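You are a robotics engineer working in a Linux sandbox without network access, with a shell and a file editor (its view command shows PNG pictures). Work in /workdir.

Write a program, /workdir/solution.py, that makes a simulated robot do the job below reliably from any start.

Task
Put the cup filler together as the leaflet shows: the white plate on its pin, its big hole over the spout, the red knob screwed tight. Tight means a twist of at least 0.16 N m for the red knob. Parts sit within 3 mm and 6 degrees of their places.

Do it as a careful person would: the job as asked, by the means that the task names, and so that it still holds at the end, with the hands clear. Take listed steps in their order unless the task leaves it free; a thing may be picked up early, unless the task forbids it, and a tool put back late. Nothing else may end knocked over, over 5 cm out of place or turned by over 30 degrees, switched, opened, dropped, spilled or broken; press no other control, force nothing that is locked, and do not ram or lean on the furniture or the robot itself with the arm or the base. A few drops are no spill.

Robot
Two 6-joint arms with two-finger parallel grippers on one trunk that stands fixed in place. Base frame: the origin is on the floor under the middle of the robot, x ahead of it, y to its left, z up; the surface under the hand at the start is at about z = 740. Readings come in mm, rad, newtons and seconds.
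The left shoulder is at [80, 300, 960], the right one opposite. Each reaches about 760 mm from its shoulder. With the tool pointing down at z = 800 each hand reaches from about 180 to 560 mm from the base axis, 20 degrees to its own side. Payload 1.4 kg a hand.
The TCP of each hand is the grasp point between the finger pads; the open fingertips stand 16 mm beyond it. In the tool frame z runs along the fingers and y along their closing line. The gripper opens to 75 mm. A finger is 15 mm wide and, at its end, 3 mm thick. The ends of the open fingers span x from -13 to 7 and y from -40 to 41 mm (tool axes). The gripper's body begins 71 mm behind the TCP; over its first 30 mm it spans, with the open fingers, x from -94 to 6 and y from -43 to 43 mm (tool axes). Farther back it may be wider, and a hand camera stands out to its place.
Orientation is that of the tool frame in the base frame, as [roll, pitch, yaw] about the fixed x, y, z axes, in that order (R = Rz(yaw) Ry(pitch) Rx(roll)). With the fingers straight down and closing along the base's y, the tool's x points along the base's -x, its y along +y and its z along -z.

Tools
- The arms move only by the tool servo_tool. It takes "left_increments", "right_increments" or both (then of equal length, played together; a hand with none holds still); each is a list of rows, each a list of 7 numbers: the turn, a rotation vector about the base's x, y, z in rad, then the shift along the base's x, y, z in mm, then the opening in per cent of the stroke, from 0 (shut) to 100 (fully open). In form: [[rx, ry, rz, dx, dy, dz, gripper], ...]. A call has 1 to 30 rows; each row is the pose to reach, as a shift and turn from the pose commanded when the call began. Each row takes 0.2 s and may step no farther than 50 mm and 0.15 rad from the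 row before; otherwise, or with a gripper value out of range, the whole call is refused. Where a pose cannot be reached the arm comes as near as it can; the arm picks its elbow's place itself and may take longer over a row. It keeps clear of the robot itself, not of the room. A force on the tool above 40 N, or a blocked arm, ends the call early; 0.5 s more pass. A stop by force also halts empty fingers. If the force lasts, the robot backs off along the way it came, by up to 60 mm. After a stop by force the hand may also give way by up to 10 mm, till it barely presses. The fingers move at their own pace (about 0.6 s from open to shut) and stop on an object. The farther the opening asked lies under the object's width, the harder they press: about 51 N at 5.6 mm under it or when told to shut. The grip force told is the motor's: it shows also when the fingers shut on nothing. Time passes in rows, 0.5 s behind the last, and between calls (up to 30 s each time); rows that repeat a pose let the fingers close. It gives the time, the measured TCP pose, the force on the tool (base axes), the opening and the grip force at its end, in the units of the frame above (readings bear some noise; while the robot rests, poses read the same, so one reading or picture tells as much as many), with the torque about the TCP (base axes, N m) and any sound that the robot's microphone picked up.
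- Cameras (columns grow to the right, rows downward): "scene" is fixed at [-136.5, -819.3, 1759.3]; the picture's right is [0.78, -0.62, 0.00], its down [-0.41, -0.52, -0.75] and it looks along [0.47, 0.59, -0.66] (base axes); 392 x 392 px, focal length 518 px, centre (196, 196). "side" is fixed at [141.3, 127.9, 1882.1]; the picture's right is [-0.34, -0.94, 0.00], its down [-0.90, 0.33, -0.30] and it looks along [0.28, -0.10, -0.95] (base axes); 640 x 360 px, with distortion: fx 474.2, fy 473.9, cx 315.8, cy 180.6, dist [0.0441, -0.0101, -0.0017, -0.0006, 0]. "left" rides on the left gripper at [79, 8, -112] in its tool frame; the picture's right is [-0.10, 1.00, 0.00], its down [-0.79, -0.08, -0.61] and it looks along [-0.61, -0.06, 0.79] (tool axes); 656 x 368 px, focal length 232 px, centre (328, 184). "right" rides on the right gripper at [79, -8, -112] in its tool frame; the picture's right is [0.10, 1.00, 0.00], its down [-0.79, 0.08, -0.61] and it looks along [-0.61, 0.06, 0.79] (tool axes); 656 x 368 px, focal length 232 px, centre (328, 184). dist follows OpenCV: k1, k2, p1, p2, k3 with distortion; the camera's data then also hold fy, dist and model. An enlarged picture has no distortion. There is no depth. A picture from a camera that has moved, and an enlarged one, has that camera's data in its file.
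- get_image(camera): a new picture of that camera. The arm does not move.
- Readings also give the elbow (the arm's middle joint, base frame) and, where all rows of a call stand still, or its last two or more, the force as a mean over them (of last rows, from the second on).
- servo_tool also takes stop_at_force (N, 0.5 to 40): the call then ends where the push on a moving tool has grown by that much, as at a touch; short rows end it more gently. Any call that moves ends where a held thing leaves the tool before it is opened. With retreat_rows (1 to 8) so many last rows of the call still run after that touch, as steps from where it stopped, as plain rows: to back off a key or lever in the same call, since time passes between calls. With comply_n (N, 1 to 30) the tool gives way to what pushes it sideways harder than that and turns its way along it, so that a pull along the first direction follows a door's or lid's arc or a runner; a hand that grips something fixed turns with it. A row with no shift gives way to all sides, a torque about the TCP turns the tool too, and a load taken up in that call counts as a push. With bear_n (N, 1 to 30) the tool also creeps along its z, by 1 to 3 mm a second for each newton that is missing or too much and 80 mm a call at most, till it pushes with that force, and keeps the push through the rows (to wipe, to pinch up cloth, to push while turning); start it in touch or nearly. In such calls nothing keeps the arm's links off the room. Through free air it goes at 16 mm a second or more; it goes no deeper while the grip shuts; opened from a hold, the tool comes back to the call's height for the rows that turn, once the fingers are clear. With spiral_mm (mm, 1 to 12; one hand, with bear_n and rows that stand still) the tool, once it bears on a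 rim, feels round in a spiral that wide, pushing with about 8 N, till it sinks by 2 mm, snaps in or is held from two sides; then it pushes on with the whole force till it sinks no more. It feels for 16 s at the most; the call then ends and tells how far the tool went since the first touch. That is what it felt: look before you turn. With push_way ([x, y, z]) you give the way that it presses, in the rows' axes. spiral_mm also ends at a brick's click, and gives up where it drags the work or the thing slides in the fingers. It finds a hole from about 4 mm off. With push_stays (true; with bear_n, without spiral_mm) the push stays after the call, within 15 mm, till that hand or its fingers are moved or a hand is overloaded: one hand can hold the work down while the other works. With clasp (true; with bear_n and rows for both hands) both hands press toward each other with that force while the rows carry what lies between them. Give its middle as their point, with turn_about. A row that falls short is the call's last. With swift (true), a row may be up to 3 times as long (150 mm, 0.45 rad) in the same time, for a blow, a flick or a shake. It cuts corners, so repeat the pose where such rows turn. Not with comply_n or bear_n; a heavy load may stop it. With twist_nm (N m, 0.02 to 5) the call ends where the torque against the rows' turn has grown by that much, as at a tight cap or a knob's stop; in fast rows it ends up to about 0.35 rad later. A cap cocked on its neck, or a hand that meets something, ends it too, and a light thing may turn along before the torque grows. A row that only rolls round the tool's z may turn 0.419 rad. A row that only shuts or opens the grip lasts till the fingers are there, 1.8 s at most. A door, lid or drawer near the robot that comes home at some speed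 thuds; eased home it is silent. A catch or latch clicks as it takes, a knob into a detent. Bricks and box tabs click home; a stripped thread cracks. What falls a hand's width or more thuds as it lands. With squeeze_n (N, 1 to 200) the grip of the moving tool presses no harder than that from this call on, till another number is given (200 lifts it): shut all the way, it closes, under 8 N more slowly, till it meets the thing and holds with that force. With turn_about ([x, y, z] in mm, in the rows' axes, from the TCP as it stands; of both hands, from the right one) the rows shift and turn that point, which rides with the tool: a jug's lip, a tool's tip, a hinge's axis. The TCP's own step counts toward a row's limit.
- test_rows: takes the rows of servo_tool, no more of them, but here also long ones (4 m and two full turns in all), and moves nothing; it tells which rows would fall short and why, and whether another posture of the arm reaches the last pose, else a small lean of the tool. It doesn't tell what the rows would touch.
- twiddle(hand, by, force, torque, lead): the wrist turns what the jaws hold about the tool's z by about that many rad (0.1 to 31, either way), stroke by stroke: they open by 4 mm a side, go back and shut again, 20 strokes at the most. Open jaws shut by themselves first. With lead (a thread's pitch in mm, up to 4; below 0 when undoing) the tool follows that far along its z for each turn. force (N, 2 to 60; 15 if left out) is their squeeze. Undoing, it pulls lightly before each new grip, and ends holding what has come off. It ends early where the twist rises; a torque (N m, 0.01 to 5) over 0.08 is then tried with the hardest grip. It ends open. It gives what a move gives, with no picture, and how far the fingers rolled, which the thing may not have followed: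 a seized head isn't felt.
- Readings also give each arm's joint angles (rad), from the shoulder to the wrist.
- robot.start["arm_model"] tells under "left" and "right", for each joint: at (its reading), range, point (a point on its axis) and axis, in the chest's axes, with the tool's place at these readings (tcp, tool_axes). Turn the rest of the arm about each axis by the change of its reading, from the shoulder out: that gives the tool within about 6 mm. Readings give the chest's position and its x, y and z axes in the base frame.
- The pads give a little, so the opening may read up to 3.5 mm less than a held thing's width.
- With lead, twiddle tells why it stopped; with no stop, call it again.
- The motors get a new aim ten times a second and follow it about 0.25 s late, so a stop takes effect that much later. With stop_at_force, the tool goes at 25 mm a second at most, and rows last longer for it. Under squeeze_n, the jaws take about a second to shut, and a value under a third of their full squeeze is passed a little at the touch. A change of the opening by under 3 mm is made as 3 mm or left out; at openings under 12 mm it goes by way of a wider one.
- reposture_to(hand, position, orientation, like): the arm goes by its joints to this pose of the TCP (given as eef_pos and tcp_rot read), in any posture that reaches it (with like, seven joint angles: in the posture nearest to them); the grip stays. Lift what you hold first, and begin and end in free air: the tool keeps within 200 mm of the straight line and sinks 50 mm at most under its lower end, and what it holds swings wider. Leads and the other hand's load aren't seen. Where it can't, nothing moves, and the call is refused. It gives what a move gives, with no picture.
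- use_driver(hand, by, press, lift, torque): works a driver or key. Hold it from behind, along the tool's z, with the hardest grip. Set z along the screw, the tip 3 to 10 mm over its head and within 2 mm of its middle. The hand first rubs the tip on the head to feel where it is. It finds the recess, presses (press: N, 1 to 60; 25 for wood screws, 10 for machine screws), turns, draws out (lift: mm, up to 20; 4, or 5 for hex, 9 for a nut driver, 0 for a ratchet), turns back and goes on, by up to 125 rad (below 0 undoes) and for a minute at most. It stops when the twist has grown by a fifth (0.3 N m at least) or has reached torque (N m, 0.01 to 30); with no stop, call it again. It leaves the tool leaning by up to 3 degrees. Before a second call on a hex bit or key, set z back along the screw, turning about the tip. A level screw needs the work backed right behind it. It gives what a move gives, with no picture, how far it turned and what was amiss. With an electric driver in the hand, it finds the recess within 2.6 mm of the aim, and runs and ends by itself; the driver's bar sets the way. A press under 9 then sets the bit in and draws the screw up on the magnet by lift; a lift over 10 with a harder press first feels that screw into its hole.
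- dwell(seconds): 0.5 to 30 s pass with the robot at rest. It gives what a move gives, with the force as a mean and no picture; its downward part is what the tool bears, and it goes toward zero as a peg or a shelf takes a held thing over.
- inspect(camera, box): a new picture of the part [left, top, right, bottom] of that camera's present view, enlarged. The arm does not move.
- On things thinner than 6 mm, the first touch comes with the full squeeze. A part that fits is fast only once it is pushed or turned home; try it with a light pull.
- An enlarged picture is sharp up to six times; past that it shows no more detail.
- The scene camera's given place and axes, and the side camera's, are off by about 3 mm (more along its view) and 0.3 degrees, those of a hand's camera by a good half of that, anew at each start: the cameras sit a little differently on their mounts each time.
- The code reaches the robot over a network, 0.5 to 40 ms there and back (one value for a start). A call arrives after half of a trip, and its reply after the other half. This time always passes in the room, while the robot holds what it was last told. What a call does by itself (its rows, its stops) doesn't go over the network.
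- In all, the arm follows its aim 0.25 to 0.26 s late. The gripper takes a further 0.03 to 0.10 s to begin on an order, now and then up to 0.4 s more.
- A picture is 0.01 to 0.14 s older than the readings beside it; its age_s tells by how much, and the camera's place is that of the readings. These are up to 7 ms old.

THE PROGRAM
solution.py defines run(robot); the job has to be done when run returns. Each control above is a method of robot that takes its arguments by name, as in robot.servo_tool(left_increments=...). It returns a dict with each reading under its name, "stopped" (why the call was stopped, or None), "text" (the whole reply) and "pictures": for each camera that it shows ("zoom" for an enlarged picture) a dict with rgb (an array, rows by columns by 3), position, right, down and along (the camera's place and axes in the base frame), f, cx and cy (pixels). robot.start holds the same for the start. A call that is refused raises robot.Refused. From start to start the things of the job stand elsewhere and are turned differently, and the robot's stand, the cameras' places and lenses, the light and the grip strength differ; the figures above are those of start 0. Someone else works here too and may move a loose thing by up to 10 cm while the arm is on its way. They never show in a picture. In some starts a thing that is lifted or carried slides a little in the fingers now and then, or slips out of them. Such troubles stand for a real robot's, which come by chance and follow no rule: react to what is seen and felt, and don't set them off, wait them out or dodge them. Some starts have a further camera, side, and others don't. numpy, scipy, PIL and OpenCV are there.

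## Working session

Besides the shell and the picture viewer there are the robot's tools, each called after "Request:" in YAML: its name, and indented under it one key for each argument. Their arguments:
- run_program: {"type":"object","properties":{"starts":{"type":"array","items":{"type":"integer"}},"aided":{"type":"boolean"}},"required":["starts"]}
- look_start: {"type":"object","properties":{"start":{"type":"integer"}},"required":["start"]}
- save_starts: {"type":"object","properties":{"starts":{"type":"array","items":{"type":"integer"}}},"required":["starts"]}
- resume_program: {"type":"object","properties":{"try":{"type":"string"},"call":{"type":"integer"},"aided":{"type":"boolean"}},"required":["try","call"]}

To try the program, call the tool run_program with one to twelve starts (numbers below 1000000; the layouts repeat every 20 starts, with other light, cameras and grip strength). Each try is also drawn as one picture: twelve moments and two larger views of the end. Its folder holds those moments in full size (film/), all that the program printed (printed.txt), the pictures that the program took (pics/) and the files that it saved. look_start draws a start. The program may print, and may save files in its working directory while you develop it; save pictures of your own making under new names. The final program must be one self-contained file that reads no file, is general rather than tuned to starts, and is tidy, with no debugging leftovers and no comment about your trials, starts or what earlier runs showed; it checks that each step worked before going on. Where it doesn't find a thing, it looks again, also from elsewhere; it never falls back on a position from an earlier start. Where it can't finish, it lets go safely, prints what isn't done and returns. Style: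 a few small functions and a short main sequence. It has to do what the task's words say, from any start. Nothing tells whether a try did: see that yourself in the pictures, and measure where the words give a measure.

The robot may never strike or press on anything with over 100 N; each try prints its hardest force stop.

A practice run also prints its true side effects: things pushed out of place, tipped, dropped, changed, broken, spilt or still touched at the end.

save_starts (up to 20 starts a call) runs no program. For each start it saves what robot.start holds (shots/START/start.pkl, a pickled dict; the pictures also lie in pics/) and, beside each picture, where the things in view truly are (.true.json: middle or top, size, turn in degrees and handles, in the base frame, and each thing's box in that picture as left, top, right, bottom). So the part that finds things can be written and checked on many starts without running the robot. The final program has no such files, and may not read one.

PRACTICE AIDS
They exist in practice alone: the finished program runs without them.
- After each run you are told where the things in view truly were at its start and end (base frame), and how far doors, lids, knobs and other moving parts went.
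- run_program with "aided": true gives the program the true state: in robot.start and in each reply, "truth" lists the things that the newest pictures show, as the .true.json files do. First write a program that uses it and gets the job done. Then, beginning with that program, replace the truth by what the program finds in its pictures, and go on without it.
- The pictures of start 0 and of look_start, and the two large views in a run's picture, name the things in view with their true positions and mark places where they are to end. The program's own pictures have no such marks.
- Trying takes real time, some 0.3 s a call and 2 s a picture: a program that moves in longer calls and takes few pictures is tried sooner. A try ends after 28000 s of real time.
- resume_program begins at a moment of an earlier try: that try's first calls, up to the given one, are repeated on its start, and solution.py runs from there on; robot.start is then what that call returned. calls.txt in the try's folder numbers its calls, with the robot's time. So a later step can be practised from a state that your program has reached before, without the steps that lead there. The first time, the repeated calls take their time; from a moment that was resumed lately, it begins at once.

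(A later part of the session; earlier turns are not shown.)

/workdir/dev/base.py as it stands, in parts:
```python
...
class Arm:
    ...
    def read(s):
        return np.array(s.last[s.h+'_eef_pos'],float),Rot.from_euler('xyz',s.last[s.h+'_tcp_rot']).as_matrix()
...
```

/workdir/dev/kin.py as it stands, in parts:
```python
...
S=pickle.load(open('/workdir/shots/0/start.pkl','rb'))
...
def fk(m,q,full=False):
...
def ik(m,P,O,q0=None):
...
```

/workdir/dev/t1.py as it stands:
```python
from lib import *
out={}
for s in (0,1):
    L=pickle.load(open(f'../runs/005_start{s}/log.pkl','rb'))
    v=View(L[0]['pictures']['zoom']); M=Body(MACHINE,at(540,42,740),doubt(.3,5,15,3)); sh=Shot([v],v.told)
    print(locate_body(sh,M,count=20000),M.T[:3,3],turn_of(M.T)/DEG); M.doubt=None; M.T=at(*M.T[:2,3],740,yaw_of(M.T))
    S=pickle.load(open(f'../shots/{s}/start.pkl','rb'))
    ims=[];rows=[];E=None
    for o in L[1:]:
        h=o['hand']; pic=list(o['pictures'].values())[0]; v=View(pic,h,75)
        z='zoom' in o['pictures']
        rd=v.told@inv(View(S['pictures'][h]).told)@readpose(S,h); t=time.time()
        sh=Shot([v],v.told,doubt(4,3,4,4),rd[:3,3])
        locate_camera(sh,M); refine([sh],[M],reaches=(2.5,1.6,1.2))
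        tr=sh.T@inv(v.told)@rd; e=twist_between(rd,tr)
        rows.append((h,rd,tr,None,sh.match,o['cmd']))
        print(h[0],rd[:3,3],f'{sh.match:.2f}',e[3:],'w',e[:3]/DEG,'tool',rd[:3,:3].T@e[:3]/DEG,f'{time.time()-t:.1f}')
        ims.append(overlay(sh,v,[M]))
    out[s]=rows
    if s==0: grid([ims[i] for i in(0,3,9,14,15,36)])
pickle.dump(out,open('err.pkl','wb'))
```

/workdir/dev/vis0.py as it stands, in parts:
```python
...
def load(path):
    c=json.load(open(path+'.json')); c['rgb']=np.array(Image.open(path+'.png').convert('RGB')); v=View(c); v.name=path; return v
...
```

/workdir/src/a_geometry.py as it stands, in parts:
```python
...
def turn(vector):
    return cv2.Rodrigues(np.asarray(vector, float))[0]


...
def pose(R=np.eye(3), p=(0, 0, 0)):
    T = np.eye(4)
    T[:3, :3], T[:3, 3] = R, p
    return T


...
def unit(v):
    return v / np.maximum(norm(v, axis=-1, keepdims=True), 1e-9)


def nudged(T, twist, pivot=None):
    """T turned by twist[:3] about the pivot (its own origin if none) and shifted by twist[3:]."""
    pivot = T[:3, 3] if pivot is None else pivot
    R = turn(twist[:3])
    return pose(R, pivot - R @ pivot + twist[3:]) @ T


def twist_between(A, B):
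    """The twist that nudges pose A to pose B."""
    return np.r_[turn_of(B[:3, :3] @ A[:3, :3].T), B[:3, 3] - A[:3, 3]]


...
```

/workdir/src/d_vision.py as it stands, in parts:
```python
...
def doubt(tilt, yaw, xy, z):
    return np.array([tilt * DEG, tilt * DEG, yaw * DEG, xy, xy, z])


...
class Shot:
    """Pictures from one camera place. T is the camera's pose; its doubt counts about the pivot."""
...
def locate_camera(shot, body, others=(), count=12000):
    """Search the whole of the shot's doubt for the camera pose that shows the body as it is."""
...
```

View /workdir/pics/m.png

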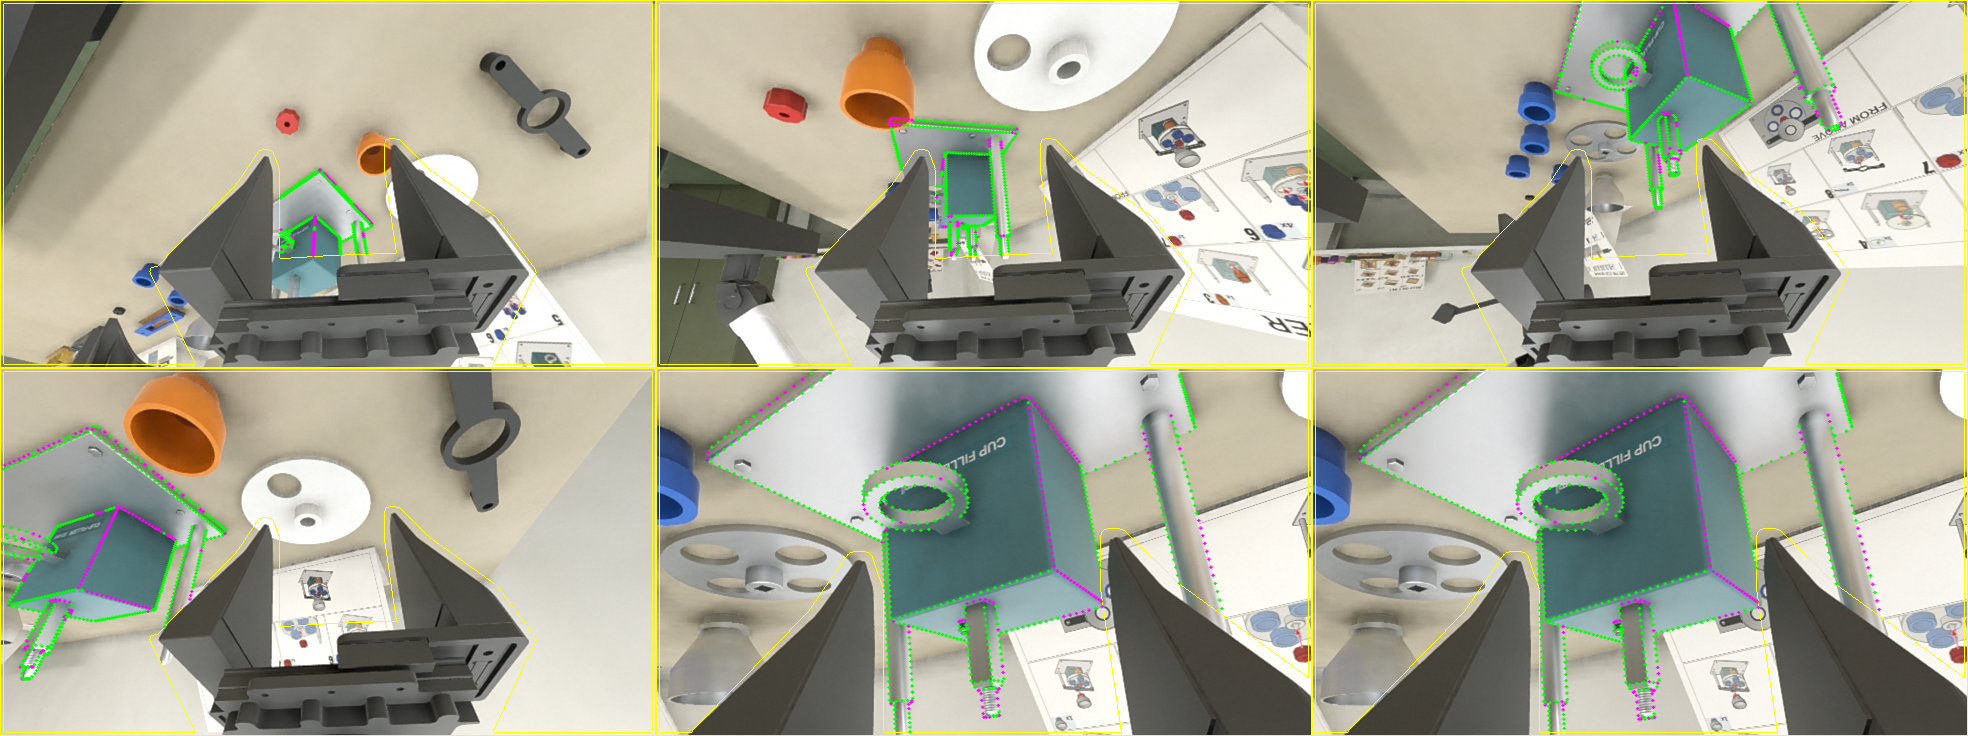

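```bash
cd /workdir/dev; python3 - <<'E'
s=open('t1.py').read()
s=s.replace("""        sh=Shot([v],v.told,doubt(4,3,4,4),rd[:3,3])
        locate_camera(sh,M);""","""        if E is None or E[0]!=h: sh=Shot([v],v.told,doubt(7,4,5,5),rd[:3,3]); n=60000
        else: sh=Shot([v],rd@E[1]@inv(rd)@v.told,doubt(3,2,6,6),rd[:3,3]); n=20000
        locate_camera(sh,M,count=n);""").replace("        rows.append(","        if sh.match>.5: E=(h,inv(rd)@tr)\n        rows.append(")
open('t1.py','w').write(s)
E
python3 t1.py > t1.txt; sed -n '39,56p;76,93p;113,130p' t1.txt | cut -c1-120
cat > t2.py <<'E'
from lib import *
import kin
from scipy.optimize import least_squares
D=pickle.load(open('err.pkl','rb'))
for s in D:
  for h in('left','right'):
    m=kin.S['arm_model'][h]
    R=[r for r in D[s] if r[0]==h and r[4]>.5][:16]
    A=[];b=[]
    for _,rd,tr,_,_,_ in R:
        q,e=kin.ik(m,rd[:3,3],rd[:3,:3]); p,o,pts,axs=kin.fk(m,q,True)
        J=np.array([np.r_[axs[i],np.cross(axs[i],p-pts[i])] for i in kin.J]).T
        Tm=np.zeros((6,6)); Tm[:3,:3]=o; Tm[3:,3:]=o
        W=np.eye(6); W[3:,:3]=np.cross(np.eye(3),p-pts[0]).T
        com=pts[6]+o[:,2]*50
        tau=np.array([np.cross(com-pts[i],[0,0,-1])@axs[i] for i in kin.J])/300
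        A.append((J,Tm,W,J*tau,J*(q-m['at'])[kin.J])); b.append(twist_between(rd,tr))
    w=np.tile([200,200,200,1,1,1],len(b)); b=np.concatenate(b)
    for name,use in [('tool',[1]),('joint',[0]),('joint+tool',[0,1]),('j+t+base',[0,1,2]),('j+t+b+grav',[0,1,2,3]),('j+t+b+gain',[0,1,2,4])]:
        X=np.vstack([np.hstack([a[k] for k in use]) for a in A])
        sig=np.concatenate([[np.full(6,.08),np.r_[[.03]*3,[4]*3],np.r_[[.01]*3,[4]*3],np.full(6,.03),np.full(6,.02)][k] for k in use])
        x=np.linalg.solve((X*w[:,None]).T@(X*w[:,None])+np.diag(sig**-2.),(X*w[:,None]).T@(b*w))
        r=(b-X@x).reshape(-1,6)
        print(s,h,len(R),name,'rms',r[:,:3].std()/DEG//.01*.01,r[:,3:].std().round(2),'joint',x[:6]/DEG if use[0]==0 else '', x[6:12]*[57,57,57,1,1,1] if len(use)==2 else '')
E
python3 t2.py
```

```text
r [ 349.16 -250.4   949.6 ] 0.76 [ 1.01  6.33 -1.17] w [-2.    9.17  0.27] tool [-2.82  8.95 -0.28] 0.5
r [ 300.56 -298.6   859.49] 0.48 [ 1.24  5.84 -0.26] w [-3.66  7.79  0.05] tool [-2.12  8.34  0.29] 0.0
r [ 431.96 -299.47  860.14] 0.76 [ 7.66  7.35 -3.54] w [-0.01 10.27  2.42] tool [-8.23  6.6   0.4 ] 0.2
r [ 520.66 -288.74  859.71] 0.56 [ 8.09  5.46 -9.59] w [2.74 9.38 2.25] tool [-8.67  0.66  4.99] 0.3
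r [ 399.03 -169.23  929.92] 0.79 [  9.81 -12.02  -0.77] w [-3.48 11.69  2.49] tool [-5.25 11.17 -1.57] 0.3
r [330.14 -60.12 901.04] 0.71 [  2.57 -33.33   7.06] w [-1.87 10.17  1.84] tool [ 1.83 10.19 -1.81] 0.3
r [399.85 -59.11 899.4 ] 0.72 [ 11.13 -29.39 -22.31] w [-5.24 10.2   2.68] tool [ 1.62 10.94 -4.05] 0.3
r [ 399.77 -100.28  858.74] 0.61 [ 11.11 -20.31 -30.76] w [-4.77  9.92  2.7 ] tool [-1.6 11.  -2.2] 0.3
r [469.87 -80.34 929.81] 0.65 [  9.32 -19.52 -27.97] w [-4.48 10.69  3.38] tool [-2.45 11.58 -2.39] 0.3
r [470.89 -79.93 931.14] 0.64 [  7.28 -15.15 -27.77] w [-3.22  9.88  2.86] tool [-6.52  8.31  2.15] 0.3
r [469.84 -80.44 930.69] 0.62 [ 11.15 -22.38 -29.68] w [-5.47 10.5   2.54] tool [ 2.23 10.52 -5.55] 0.3
r [471.2  -59.88 929.71] 0.61 [ 14.64 -18.23 -38.51] w [-5.82 10.15  3.49] tool [-2.14 11.65 -2.94] 0.3
r [ 419.8  -200.02  901.35] 0.65 [ -2.69 -18.91 -11.11] w [-1.87 10.7   2.29] tool [-0.99 10.86 -2.04] 0.3
r [ 418.74 -299.74  900.01] 0.64 [ 1.01  1.45 -2.42] w [ 0.78 11.04  1.79] tool [-1.25 11.04 -1.54] 0.3
r [ 499.91 -328.69  860.82] 0.59 [  1.21   5.79 -22.56] w [ 1.82 10.18  2.22] tool [-4.16  9.72  0.05] 0.3
r [440.32  -8.92 880.29] 0.20 [  3.08 -11.48 -28.76] w [-7.96  8.59 -1.23] tool [ 3.56 11.17 -1.16] 0.3
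r [441.38  -8.17 881.06] 0.20 [  4.32  -4.63 -30.27] w [-8.14  8.64 -4.04] tool [ 5.4  11.27  0.97] 0.3
r [441.81  -8.37 880.58] 0.19 [  6.83  -3.28 -25.3 ] w [-9.94  9.89 -0.09] tool [ 3.85 13.19 -2.81] 0.3
0.7791840235476386 [530.27  41.16 743.31] [ 0.01 -0.19 -0.04]
l [351.14 248.18 948.64] 0.68 [ 2.63 -3.49  7.81] w [-1.12 -2.17  2.3 ] tool [-0.12 -2.44 -2.3 ] 0.5
l [302.2  299.84 857.7 ] 0.61 [ 2.01 -2.09 10.35] w [ 0.25 -3.67  1.92] tool [-2.84 -2.65 -1.47] 0.2
l [428.52 302.49 860.2 ] 0.55 [-5.49 10.53  8.32] w [-1.81 -3.54  1.67] tool [-2.01 -3.67 -1.05] 0.2
l [519.57 290.47 859.08] 0.55 [-3.96  8.56  7.93] w [-1.39 -3.17  1.98] tool [-3.19 -2.38 -0.2 ] 0.2
l [399.16 172.67 933.47] 0.63 [-2.64  2.58 10.4 ] w [-2.21 -1.84  1.3 ] tool [ 0.26 -2.84 -1.35] 0.2
l [328.43  59.84 901.26] 0.78 [-6.65 -4.92  3.38] w [-2.51 -2.12  2.13] tool [ 2.5  -2.13 -2.13] 0.2
l [400.1   60.01 898.94] 0.69 [-7.47 -2.83  7.2 ] w [-3.44 -1.57  1.37] tool [ 2.04 -2.14 -2.73] 0.2
l [399.11 100.06 858.42] 0.65 [-8.38 -0.59 11.31] w [-3.32 -1.43  0.73] tool [ 1.4  -2.68 -2.1 ] 0.3
l [467.79  81.71 929.3 ] 0.68 [-7.5  -2.2   9.09] w [-3.02 -1.78  1.12] tool [ 1.17 -2.87 -1.98] 0.2
l [470.18  80.81 930.41] 0.60 [-6.24  1.17 10.45] w [-2.45 -1.43  1.04] tool [-0.4  -2.82 -0.99] 0.2
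l [470.62  80.14 930.72] 0.68 [-7.56 -1.97  8.61] w [-3.58 -1.77  1.02] tool [ 2.33 -1.79 -2.89] 0.2
l [469.14  60.67 929.14] 0.66 [-9.24 -1.21 10.6 ] w [-3.24 -1.38  0.51] tool [ 1.33 -2.61 -2.02] 0.2
l [420.95 197.93 900.3 ] 0.59 [-5.32 -0.71  9.28] w [-2.56 -2.88  1.45] tool [ 1.23 -3.27 -2.17] 0.2
l [419.13 299.38 899.93] 0.60 [-2.09  2.4   8.6 ] w [-1.66 -3.51  1.75] tool [ 1.16 -3.5  -2.12] 0.3
l [499.09 326.52 859.52] 0.53 [-4.69  3.77 13.51] w [-1.16 -3.19  1.56] tool [-0.11 -3.33 -1.68] 0.3
l [440.37  93.7  880.29] 0.57 [-8.01  0.12 10.78] w [-3.18 -1.65  0.84] tool [ 1.2  -2.85 -2.  ] 0.3
l [440.52  93.87 880.3 ] 0.56 [-8.16 -0.05 10.78] w [-3.17 -1.64  0.81] tool [ 1.22 -2.83 -1.97] 0.3
l [439.27  92.15 879.01] 0.57 [-7.81  0.63 10.11] w [-3.13 -1.63  0.93] tool [ 1.11 -2.81 -2.05] 0.3
r [ 349.66 -249.17  949.89] 0.87 [13.7   8.78  1.15] w [-1.47 -1.11  4.74] tool [ 1.83 -0.22 -4.73] 0.5
r [ 299.51 -302.57  860.67] 0.84 [ 2.69  9.67 14.74] w [-4.43 -2.07  4.03] tool [ 3.95  1.23 -4.8 ] 0.2
r [ 428.4  -298.73  862.51] 0.83 [10.87  9.5   9.47] w [-3.32 -1.76  4.54] tool [ 1.73  1.39 -5.46] 0.2
r [ 520.79 -289.66  861.99] 0.71 [4.17 5.22 4.2 ] w [-2.27 -4.25  3.31] tool [ 1.23  0.67 -5.67] 0.2
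r [ 401.77 -171.17  928.98] 0.82 [6.97 4.25 1.83] w [-0.99 -1.69  4.49] tool [ 1.02 -0.62 -4.76] 0.2
r [331.71 -59.93 899.72] 0.86 [ 2.44  4.42 -0.49] w [-0.35 -1.35  4.19] tool [ 0.34 -1.36 -4.19] 0.2
r [400.06 -59.74 899.67] 0.75 [1.97 2.42 3.66] w [-2.34 -1.38  3.5 ] tool [ 0.47 -0.95 -4.3 ] 0.3
r [402.82 -99.12 861.08] 0.64 [-0.52  2.37  5.18] w [-2.74 -2.33  2.42] tool [ 1.1  -0.98 -4.08] 0.3
r [472.17 -77.69 930.89] 0.71 [0.88 3.8  4.02] w [-2.68 -2.48  3.21] tool [ 0.75 -1.13 -4.67] 0.3
r [470.9  -79.53 930.48] 0.72 [2.06 4.92 5.42] w [-2.58 -3.54  2.53] tool [ 1.47  0.07 -4.84] 0.3
r [470.65 -80.31 930.72] 0.73 [0.23 1.2  5.42] w [-3.11 -1.16  3.13] tool [ 0.15 -1.14 -4.41] 0.3
r [470.95 -60.15 929.45] 0.70 [-0.31  2.75  6.39] w [-3.47 -2.55  2.66] tool [ 0.42 -0.85 -4.97] 0.3
r [ 420.5  -201.09  902.39] 0.68 [ 3.28 -0.06  6.73] w [-2.45 -1.49  3.85] tool [ 0.77 -1.04 -4.62] 0.3
r [ 418.29 -301.04  900.12] 0.70 [ 2.35 -1.12  4.68] w [-1.69 -1.46  3.95] tool [ 0.6  -1.46 -4.25] 0.3
r [ 499.95 -329.83  862.81] 0.68 [-0.72 -1.26  4.28] w [-2.71 -2.09  3.28] tool [ 0.75 -1.6  -4.4 ] 0.3
r [439.75  -8.17 878.48] 0.63 [1.23 2.49 3.18] w [-2.61 -2.28  3.4 ] tool [ 0.54 -0.94 -4.73] 0.4
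r [440.11  -8.37 878.39] 0.63 [1.   2.81 3.28] w [-2.61 -2.3   3.44] tool [ 0.52 -0.95 -4.76] 0.4
0 left 16 tool rms 0.56 2.97 joint  
0 left 16 joint rms 0.28 3.85 joint [-0.01  3.16 -4.02  2.67  0.54 -2.99] 
0 left 16 joint+tool rms 0.28 2.3 joint [-0.12  1.95 -1.7   1.88  0.06 -2.9 ] [-0.6  -0.05  0.19 -9.87  1.53  1.01]
0 left 16 j+t+base rms 0.25 1.42 joint [-0.08 -0.14  0.03  2.17  0.22 -2.7 ] 
0 left 16 j+t+b+grav rms 0.25 1.4 joint [-0.09 -0.95  0.1   2.16  0.29 -2.69] 
0 left 16 j+t+b+gain rms 0.25 1.39 joint [-0.04 -0.14 -0.21  2.18  0.17 -2.71] 
0 right 14 tool rms 2.87 11.43 joint  
0 right 14 joint rms 1.1 8.91 joint [ -2.67   8.78 -10.95  13.06  -3.27  -4.15] 
0 right 14 joint+tool rms 0.89 7.1 joint [-1.07  6.92 -7.01 11.02 -2.62 -3.85] [ -0.19   0.35   1.26 -13.93 -12.71   0.26]
0 right 14 j+t+base rms 0.7000000000000001 3.64 joint [-0.5  -2.59  0.35 10.92 -2.5  -2.46] 
0 right 14 j+t+b+grav rms 0.64 3.5 joint [-0.56 -7.63  1.32 10.85 -2.56 -2.48] 
0 right 14 j+t+b+gain rms 0.6900000000000001 3.58 joint [-0.21 -1.7  -1.81 11.41 -2.81 -2.5 ] 
1 left 16 tool rms 1.05 2.88 joint  
1 left 16 joint rms 0.42 4.11 joint [-0.33 -3.6   3.42 -2.75 -0.94  1.63] 
1 left 16 joint+tool rms 0.39 2.64 joint [-0.31 -1.63  2.35 -3.79 -1.22  1.46] [ -0.28   0.05  -0.2    5.67  -0.03 -10.33]
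1 left 16 j+t+base rms 0.37 1.88 joint [-0.4   0.04  0.31 -3.56 -1.77  1.5 ] 
1 left 16 j+t+b+grav rms 0.36 1.85 joint [-0.41 -1.16  0.37 -3.6  -1.7   1.51] 
1 left 16 j+t+b+gain rms 0.36 1.81 joint [-0.61 -1.01  1.77 -4.09 -1.64  1.55] 
1 right 16 tool rms 0.75 3.37 joint  
1 right 16 joint rms 0.53 3.77 joint [ 1.24 -0.26 -0.5  -0.25  1.45 -3.57] 
1 right 16 joint+tool rms 0.53 3.01 joint [ 0.98  0.15  1.12 -2.16  0.76 -3.37] [ 0.76  0.13 -0.44 -6.3  -0.25 -7.74]
1 right 16 j+t+base rms 0.5 2.38 joint [ 0.14  0.47  1.86 -3.63  0.51 -4.28] 
1 right 16 j+t+b+grav rms 0.48 2.27 joint [ 0.11 -1.31  1.07 -3.77  0.7  -4.28] 
1 right 16 j+t+b+gain rms 0.5 2.31 joint [ 0.17  0.42  1.4  -3.37  0.47 -4.26] 
```

```bash
cd /workdir/dev; cat > t3.py <<'E'
from lib import *
import kin
from scipy.optimize import least_squares
D=pickle.load(open('err.pkl','rb'))
for s in D:
  for h in('left','right'):
    m=kin.S['arm_model'][h]
    R=[r for r in D[s] if r[0]==h and r[4]>.55][:16]
    Q=[];TAU=[]
    for _,rd,tr,_,_,_ in R:
        q,e=kin.ik(m,rd[:3,3],rd[:3,:3]); p,o,pts,axs=kin.fk(m,q,True); Q.append(q)
        com=pts[6]+o[:,2]*50
        TAU.append(np.array([np.cross(com-pts[i],[0,0,-1])@axs[i] for i in kin.J])/300)
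    def pred(x,i):
        q=Q[i].copy(); dq=(q-m['at'])[kin.J]; q[kin.J]+=x[:6]+x[18:24]*TAU[i]+x[24:30]*dq+x[30:36]*dq*dq
        p,o=kin.fk(m,q); return nudged(pose(o,p)@pose(turn(x[12:15]),x[15:18]),x[6:12],np.array([400,0,900.]))
    base=np.r_[[.15]*6,[.01]*3,[40]*3]
    for name,sig in [('j+b',np.r_[base,[1e-6]*24]),('j+b+t',np.r_[base,[.01]*3,[10]*3,[1e-6]*18]),('+grav',np.r_[base,[.01]*3,[10]*3,[.05]*6,[1e-6]*12]),('+gain',np.r_[base,[.01]*3,[10]*3,[1e-6]*6,[.05]*6,[1e-6]*6]),('+quad',np.r_[base,[.01]*3,[10]*3,[1e-6]*6,[.05]*12])]:
        f=lambda y:np.r_[np.concatenate([twist_between(pred(y*sig,i),R[i][2])*[200,200,200,1,1,1] for i in range(len(R))]),y]
        o=least_squares(f,np.zeros(36),max_nfev=6); r=o.fun[:-36].reshape(-1,6); x=o.x*sig
        print(s,h[0],f'{name:6}',f'{r[:,:3].std()/200/DEG:.2f} {r[:,3:].std():.2f}',x[:6]/DEG,x[9:12],x[15:18], {'+grav':x[18:24]/DEG,'+gain':x[24:30]*100}.get(name,''))
E
python3 t3.py
```

```text
0 l j+b    0.27 1.82 [ 0.   -0.44  0.97  1.62  0.55 -2.88] [18.6  -6.48 -0.13] [-0.  0. -0.] 
0 l j+b+t  0.26 1.41 [-0.09 -0.4  -0.04  2.5   0.31 -2.98] [13.05 -4.64 -9.17] [-6.    0.8  -2.93] 
0 l +grav  0.25 1.37 [-0.11 -2.11  0.79  2.72  0.33 -2.99] [ 13.67  -4.96 -12.99] [-6.16  0.75 -4.01] [ 0.    1.01 -0.92  0.53 -1.17  0.  ]
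0 l +gain  0.25 1.36 [-0.21 -1.08  0.32  2.65  0.29 -3.  ] [ 15.33  -5.32 -12.37] [-5.45  0.39 -2.94] [ 0.36  1.74 -0.05 -0.22  0.8   0.  ]
0 l +quad  0.24 1.35 [-0.24 -1.08  0.37  2.59  0.36 -2.99] [ 15.37  -5.99 -11.95] [-5.17  0.55 -3.06] 
0 r j+b    0.72 3.82 [-0.27 -3.38  0.89 11.03 -2.63 -1.99] [ 48.83  -2.16 -29.45] [-0.  0.  0.] 
0 r j+b+t  0.70 3.64 [-0.47 -3.38  0.13 11.91 -2.27 -2.06] [ 45.15   4.89 -36.3 ] [-1.05 -5.93 -3.45] 
0 r +grav  0.63 3.39 [ -0.56 -11.88   3.02  12.83  -2.5   -2.08] [ 45.95   5.6  -51.67] [-3.62 -6.74 -9.52] [-0.    5.46 -3.1   0.43 -3.66 -0.  ]
0 r +gain  0.67 3.57 [-0.82 -4.82  0.68 12.56 -2.46 -2.14] [ 50.25   6.02 -43.37] [-0.33 -5.22 -2.32] [ 1.12  4.7  -0.27 -1.09  0.66  0.36]
0 r +quad  0.63 3.53 [-0.61 -4.33  0.68 12.03 -2.45 -1.83] [ 49.81   5.88 -39.36] [ 1.25 -5.57 -2.07] 
1 l j+b    0.38 2.18 [-0.33  0.76  0.27 -4.24 -1.77  2.01] [-17.07   9.09   8.61] [0. 0. 0.] 
1 l j+b+t  0.37 1.81 [-0.44  0.51 -0.31 -3.43 -1.77  1.76] [-15.08   5.47  -1.22] [-0.12  1.25 -8.01] 
1 l +grav  0.36 1.77 [-0.44 -0.73 -0.38 -3.4  -1.65  1.75] [-14.69   5.24  -1.95] [-0.15  0.96 -8.4 ] [ 0.    0.81  0.22 -0.52 -1.61  0.  ]
1 l +gain  0.36 1.75 [-0.59 -0.3   0.87 -3.92 -1.64  1.75] [-11.1    3.81  -0.77] [ 1.28  0.8  -7.73] [ 0.57  0.5  -1.02 -0.51  1.05  0.31]
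1 l +quad  0.35 1.76 [-0.61 -0.2   0.77 -3.9  -1.51  1.71] [-11.84   3.63  -0.38] [ 1.23  0.68 -7.51] 
1 r j+b    0.50 2.79 [ 0.33  0.79  3.73 -5.86  0.47 -4.06] [ 0.85  5.19 20.39] [-0. -0.  0.] 
1 r j+b+t  0.51 2.35 [ 0.1   0.76  2.15 -4.28  0.45 -4.25] [-6.14  9.5   6.35] [-5.26 -5.8  -5.77] 
1 r +grav  0.48 2.24 [ 0.03 -0.94  0.82 -4.13  0.66 -4.36] [-7.17  9.7   6.38] [-5.98 -5.33 -5.41] [ 0.    1.2   1.51 -1.9  -1.94 -0.  ]
1 r +gain  0.50 2.28 [ 0.13  0.8   1.41 -3.8   0.41 -4.29] [-7.98  9.23  2.68] [-4.96 -5.51 -5.93] [-0.68  0.95 -0.2  -0.35  0.51  0.18]
1 r +quad  0.50 2.10 [ 0.13  0.56  0.83 -2.96  0.68 -4.33] [-7.82 10.6  -2.52] [-4.88 -5.98 -7.54] 
```

```bash
cd /workdir/dev; cat > t4.py <<'E'
from lib import *
import kin
from scipy.optimize import least_squares
D=pickle.load(open('err.pkl','rb'))
for s in D:
  for h in('left','right'):
    m=kin.S['arm_model'][h]
    R=[r for r in D[s] if r[0]==h][:16]
    Q=[];SG=[];q0=np.array(m['at']);prev=kin.fk(m,q0);prev=pose(prev[1],prev[0]);sg=np.zeros(6);b=np.zeros(6)
    for k,(_,rd,tr,_,_,_) in enumerate(R):
        tw=twist_between(prev,rd)
        for t in np.linspace(0,1,12)[1:]:
            T=nudged(prev,tw*t); q,e=kin.ik(m,T[:3,3],T[:3,:3],q0); b=np.clip(b+(q-q0)[kin.J]/.008,-1,1); q0=q
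        Q.append(q);SG.append(b.copy());prev=rd
    ok=[i for i in range(15) if R[i][4]>.55]
    def pred(x,i,k):
        q=Q[i].copy(); qq=q[kin.J]; q[kin.J]+=x[:6]+x[18:24]*SG[i]+x[24:30]*np.sin(k*qq)+x[30:36]*np.cos(k*qq)
        p,o=kin.fk(m,q); return nudged(pose(o,p)@pose(turn(x[12:15]),x[15:18]),x[6:12],np.array([400,0,900.]))
    base=np.r_[[.15]*6,[.01]*3,[40]*3,[.01]*3,[4]*3]
    for name,sig,k in [('back',np.r_[base,[.02]*6,[1e-6]*12],1),('b+h2',np.r_[base,[.02]*6,[.01]*12],2),('b+h6',np.r_[base,[.02]*6,[.01]*12],6)]:
        f=lambda y:np.r_[np.concatenate([twist_between(pred(y*sig,i,k),R[i][2])*[200,200,200,1,1,1] for i in ok]),y]
        o=least_squares(f,np.zeros(36),max_nfev=6); r=o.fun[:-36].reshape(-1,6); x=o.x*sig
        print(s,h[0],f'{name:6}',f'{r[:,:3].std()/200/DEG:.2f} {r[:,3:].std():.2f}',x[:6]/DEG,x[9:12],x[15:18],x[18:24]/DEG)
E
python3 t4.py
```

```text
0 l back   0.27 1.39 [-0.17 -0.64 -0.19  2.71  0.28 -3.1 ] [ 13.12  -5.04 -11.45] [-5.52  0.79 -2.86] [-0.01  0.06 -0.02 -0.03  0.11 -0.14]
0 l b+h2   0.25 1.36 [-0.32 -0.98  0.14  2.91  0.04 -3.24] [ 13.69  -5.99 -12.7 ] [-5.17  0.72 -2.96] [ 0.01  0.02  0.01 -0.03  0.15 -0.09]
0 l b+h6   0.26 1.34 [-0.24 -0.72 -0.67  3.11  0.28 -3.24] [ 11.8  -5.5 -14.4] [-5.46  0.84 -3.42] [ 0.01  0.01 -0.03 -0.03  0.2  -0.24]
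0 r back   0.72 3.49 [-0.47 -3.28  0.85 10.82 -2.26 -2.3 ] [ 45.04   4.87 -32.71] [-0.81 -5.9  -2.81] [ 0.1   0.03  0.24  0.33  0.19 -0.28]
0 r b+h2   0.68 3.24 [-1.29 -3.4   1.64 10.43 -2.55 -2.58] [ 47.32   4.21 -33.65] [ 0.66 -5.53 -0.42] [ 0.2  -0.05  0.36  0.5   0.23 -0.12]
0 r b+h6   0.69 3.32 [-0.32 -3.41  0.46 11.04 -2.59 -2.33] [ 44.26   3.09 -36.21] [ 0.17 -5.97 -2.05] [ 0.19 -0.06  0.28  0.41  0.32 -0.49]
1 l back   0.40 1.78 [-0.5   0.57  0.03 -3.96 -1.84  1.65] [-14.45   5.23   0.16] [ 0.83  1.2  -8.47] [-0.08 -0.05 -0.13  0.05  0.09 -0.18]
1 l b+h2   0.38 1.75 [-0.7   0.6  -0.25 -3.63 -2.32  1.6 ] [-13.81   4.66   0.32] [ 1.02  0.71 -7.58] [-0.07 -0.05 -0.14  0.03  0.12 -0.23]
1 l b+h6   0.39 1.64 [-0.51  1.39 -0.67 -3.94 -2.1   1.7 ] [-17.79   7.12   0.52] [ 0.49  0.8  -7.93] [-0.09 -0.06 -0.24  0.06  0.13 -0.26]
1 r back   0.52 2.41 [ 0.04  0.9   1.9  -4.16  0.41 -4.4 ] [-6.83  9.44  6.41] [-5.06 -5.67 -5.76] [-0.1   0.02  0.02 -0.   -0.06 -0.09]
1 r b+h2   0.51 2.23 [-0.14 -0.29  1.23 -3.67  0.21 -4.59] [-9.79  9.26  2.32] [-4.6  -5.6  -6.29] [-0.05 -0.04  0.05 -0.04 -0.03 -0.15]
1 r b+h6   0.50 2.17 [ 0.11  1.7  -0.32 -3.09  0.66 -4.56] [-14.06   8.96   2.98] [-5.33 -6.64 -7.31] [-0.13  0.01  0.06 -0.04 -0.07 -0.29]
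```

```bash
cd /workdir/dev; cat > t5.py <<'E'
from lib import *
import kin
from scipy.optimize import least_squares
D=pickle.load(open('err.pkl','rb'))
for s in D:
  for h in('left','right'):
    m=kin.S['arm_model'][h]
    R=[r for r in D[s] if r[0]==h and r[4]>.55][:16]
    Q=[kin.ik(m,r[1][:3,3],r[1][:3,:3])[0] for r in R]
    def pred(x,i):
        T=np.eye(4); x=x.reshape(-1,6)
        for k,j in enumerate(kin.J):
            p=np.array(m['point'][j])+[0,0,960]
            T=T@nudged(np.eye(4),x[k],p)@nudged(np.eye(4),np.r_[unit(np.array(m['axis'][j]))*(Q[i][j]-m['at'][j]),0,0,0],p)
        return T@nudged(pose(np.array(m['tool_axes']).T,np.array(m['tcp'])+[0,0,960]),x[6])
    for name,sig in [('dh',np.tile([.05]*3+[10]*3,7))]:
        f=lambda y:np.r_[np.concatenate([twist_between(pred(y*sig,i),R[i][2])*[200,200,200,1,1,1] for i in range(len(R))]),y]
        o=least_squares(f,np.zeros(42),max_nfev=6); r=o.fun[:-42].reshape(-1,6); x=(o.x*sig).reshape(-1,6)
        print(s,h[0],f'{name:6}',f'{r[:,:3].std()/200/DEG:.2f} {r[:,3:].std():.2f}')
        if s==0: print((x*[57,57,57,1,1,1]).round(1).tolist())
        if s==0 and h=='right': print(np.c_[np.array(Q)[:,kin.J],r/[3.5,3.5,3.5,1,1,1]])
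E
python3 t5.py
```

```text
0 l dh     0.23 1.15
[[0.4, -0.1, 1.2, 14.8, -3.3, 0.0], [0.9, 0.4, 1.3, -9.4, -3.3, 0.0], [-0.1, -0.2, -1.1, -0.1, -3.1, -3.6], [-0.6, 0.7, -1.1, 4.7, -3.1, 1.2], [-0.0, 0.7, -0.2, -0.7, -3.0, 2.0], [-0.2, 0.1, -1.4, -0.7, 4.0, -0.5], [0.2, 0.2, -1.4, 4.6, 1.0, -0.5]]
0 r dh     0.59 3.02
[[-1.2, 2.8, -3.4, 46.2, 6.3, -10.8], [-1.6, 0.1, -3.6, -21.7, 6.1, -8.4], [-1.3, -0.9, 4.0, 7.3, 4.9, 8.8], [1.3, 4.6, 2.4, 5.0, 4.2, 14.5], [2.3, 3.0, 1.2, -9.5, 4.3, -10.7], [1.8, -0.1, 0.8, -9.0, 9.7, 6.4], [0.3, 0.9, 0.0, 6.4, -11.7, 6.3]]
[[ 0.22  0.25  1.67  1.23  1.57 -0.3  -0.6  -1.84 -0.45 -2.77  7.85 -7.38]
 [-0.03  0.36  1.87  0.68  1.3  -0.87 -0.67 -0.13  0.84  1.58 -0.77  3.1 ]
 [-0.15  0.68  1.47  0.81  0.84 -1.3   0.39  0.14  0.28  0.21 -2.01 -4.1 ]
 [ 0.38  0.37  1.57  1.04  1.51 -0.32 -0.83  0.85  0.73  4.06 -0.04  3.31]
 [ 0.65  0.51  1.5   1.13  1.57  0.65  1.15 -0.69  0.53 -4.71 -1.63  3.25]
 [ 0.67  0.33  1.8   0.55  1.81  0.44 -0.54  0.09  0.05  3.72 -0.64 -2.58]
 [ 0.55  0.19  2.25  0.01  1.65  0.09 -0.03 -0.06  0.22  0.14  1.58 -2.75]
 [ 0.5   0.34  1.73  0.41  1.61  0.05  0.07  0.61 -0.01  0.55  0.53  0.51]
 [ 0.4   0.33  1.77  0.37  1.2  -0.43  0.91 -0.01 -0.53 -3.26 -0.01 -0.98]
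 [ 0.59  0.34  1.75  0.4   1.96  0.45 -0.74  0.42 -0.71  3.62 -0.24  1.08]
 [ 0.56  0.24  2.   -0.02  1.67  0.08 -0.03  0.76  0.04 -0.91  0.53  0.04]
 [ 0.28  0.2   1.94  0.57  1.61  0.09  0.42 -0.12  0.03 -2.86 -7.26  3.4 ]
 [ 0.    0.29  1.8   0.79  1.57 -0.    0.17  0.23 -0.02  2.73 -0.53  3.57]
 [-0.1   0.41  1.88  0.29  1.43 -0.23  0.77 -0.32 -0.62 -1.66  2.7  -0.55]]
1 l dh     0.31 1.50
1 r dh     0.43 1.71
```

```bash
cd /workdir; ls -la . src dev runs; wc -l src/*.py dev/*.py
```

```text
.:
total 44
drwxr-xr-x  8 agent agent 4096 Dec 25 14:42 .
drwxr-xr-x 22 root  root  4096 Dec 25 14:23 ..
drwxr-xr-x  2 agent agent 4096 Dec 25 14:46 dev
drwxr-xr-x  2 agent agent 4096 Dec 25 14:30 pics
drwxr-xr-x  7 agent agent 4096 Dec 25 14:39 runs
drwxr-xr-x 22 agent agent 4096 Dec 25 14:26 shots
-rw-r--r--  1 agent agent 3333 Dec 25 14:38 solution.py
drwxr-xr-x  2 agent agent 4096 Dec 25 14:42 src
drwxr-xr-x  3 agent agent 4096 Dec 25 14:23 start0
-rw-r--r--  1 agent agent  688 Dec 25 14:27 tab.py

dev:
total 168
drwxr-xr-x 2 agent agent  4096 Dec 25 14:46 .
drwxr-xr-x 8 agent agent  4096 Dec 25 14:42 ..
-rw-r--r-- 1 agent agent  2011 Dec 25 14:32 base.py
-rw-r--r-- 1 agent agent   648 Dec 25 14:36 cal_fix.py
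-rw-r--r-- 1 agent agent  1475 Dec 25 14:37 cal_parts.py
-rw-r--r-- 1 agent agent  2192 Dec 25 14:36 calib.py
-rw-r--r-- 1 agent agent 67307 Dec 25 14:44 err.pkl
-rw-r--r-- 1 agent agent  1970 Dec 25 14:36 fix.pkl
-rw-r--r-- 1 agent agent  1814 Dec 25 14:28 kin.py
-rw-r--r-- 1 agent agent  1272 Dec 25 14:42 lib.py
-rw-r--r-- 1 agent agent  2894 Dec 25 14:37 models0.py
-rw-r--r-- 1 agent agent   597 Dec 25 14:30 mont.py
-rw-r--r-- 1 agent agent  1228 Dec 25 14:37 parts.pkl
-rw-r--r-- 1 agent agent  1786 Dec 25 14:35 pnp.pkl
-rw-r--r-- 1 agent agent  2879 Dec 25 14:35 pnp.py
-rw-r--r-- 1 agent agent  1278 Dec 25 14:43 t1.py
-rw-r--r-- 1 agent agent 15138 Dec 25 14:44 t1.txt
-rw-r--r-- 1 agent agent  1436 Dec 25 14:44 t2.py
-rw-r--r-- 1 agent agent  1406 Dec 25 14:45 t3.py
-rw-r--r-- 1 agent agent  1422 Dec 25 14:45 t4.py
-rw-r--r-- 1 agent agent  1167 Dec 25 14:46 t5.py
-rw-r--r-- 1 agent agent  6880 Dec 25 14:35 vis0.py

runs:
total 28
drwxr-xr-x 7 agent agent 4096 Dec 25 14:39 .
drwxr-xr-x 8 agent agent 4096 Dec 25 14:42 ..
drwxr-xr-x 4 agent agent 4096 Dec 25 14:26 002_start0
drwxr-xr-x 4 agent agent 4096 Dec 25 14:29 003_start0
drwxr-xr-x 4 agent agent 4096 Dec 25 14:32 004_start0
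drwxr-xr-x 4 agent agent 4096 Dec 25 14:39 005_start0
drwxr-xr-x 4 agent agent 4096 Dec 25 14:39 005_start1

src:
total 40
drwxr-xr-x 2 agent agent  4096 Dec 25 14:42 .
drwxr-xr-x 8 agent agent  4096 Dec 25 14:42 ..
-rw-r--r-- 1 agent agent  1992 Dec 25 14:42 a_geometry.py
-rw-r--r-- 1 agent agent  5438 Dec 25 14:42 b_shapes.py
-rw-r--r-- 1 agent agent   911 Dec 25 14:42 c_models.py
-rw-r--r-- 1 agent agent 12805 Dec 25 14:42 d_vision.py
   76 src/a_geometry.py
  111 src/b_shapes.py
   17 src/c_models.py
  257 src/d_vision.py
   39 dev/base.py
   14 dev/cal_fix.py
   26 dev/cal_parts.py
   37 dev/calib.py
   38 dev/kin.py
   21 dev/lib.py
   42 dev/models0.py
   12 dev/mont.py
   26 dev/pnp.py
   23 dev/t1.py
   24 dev/t2.py
   21 dev/t3.py
   23 dev/t4.py
   21 dev/t5.py
  129 dev/vis0.py
  957 total
```

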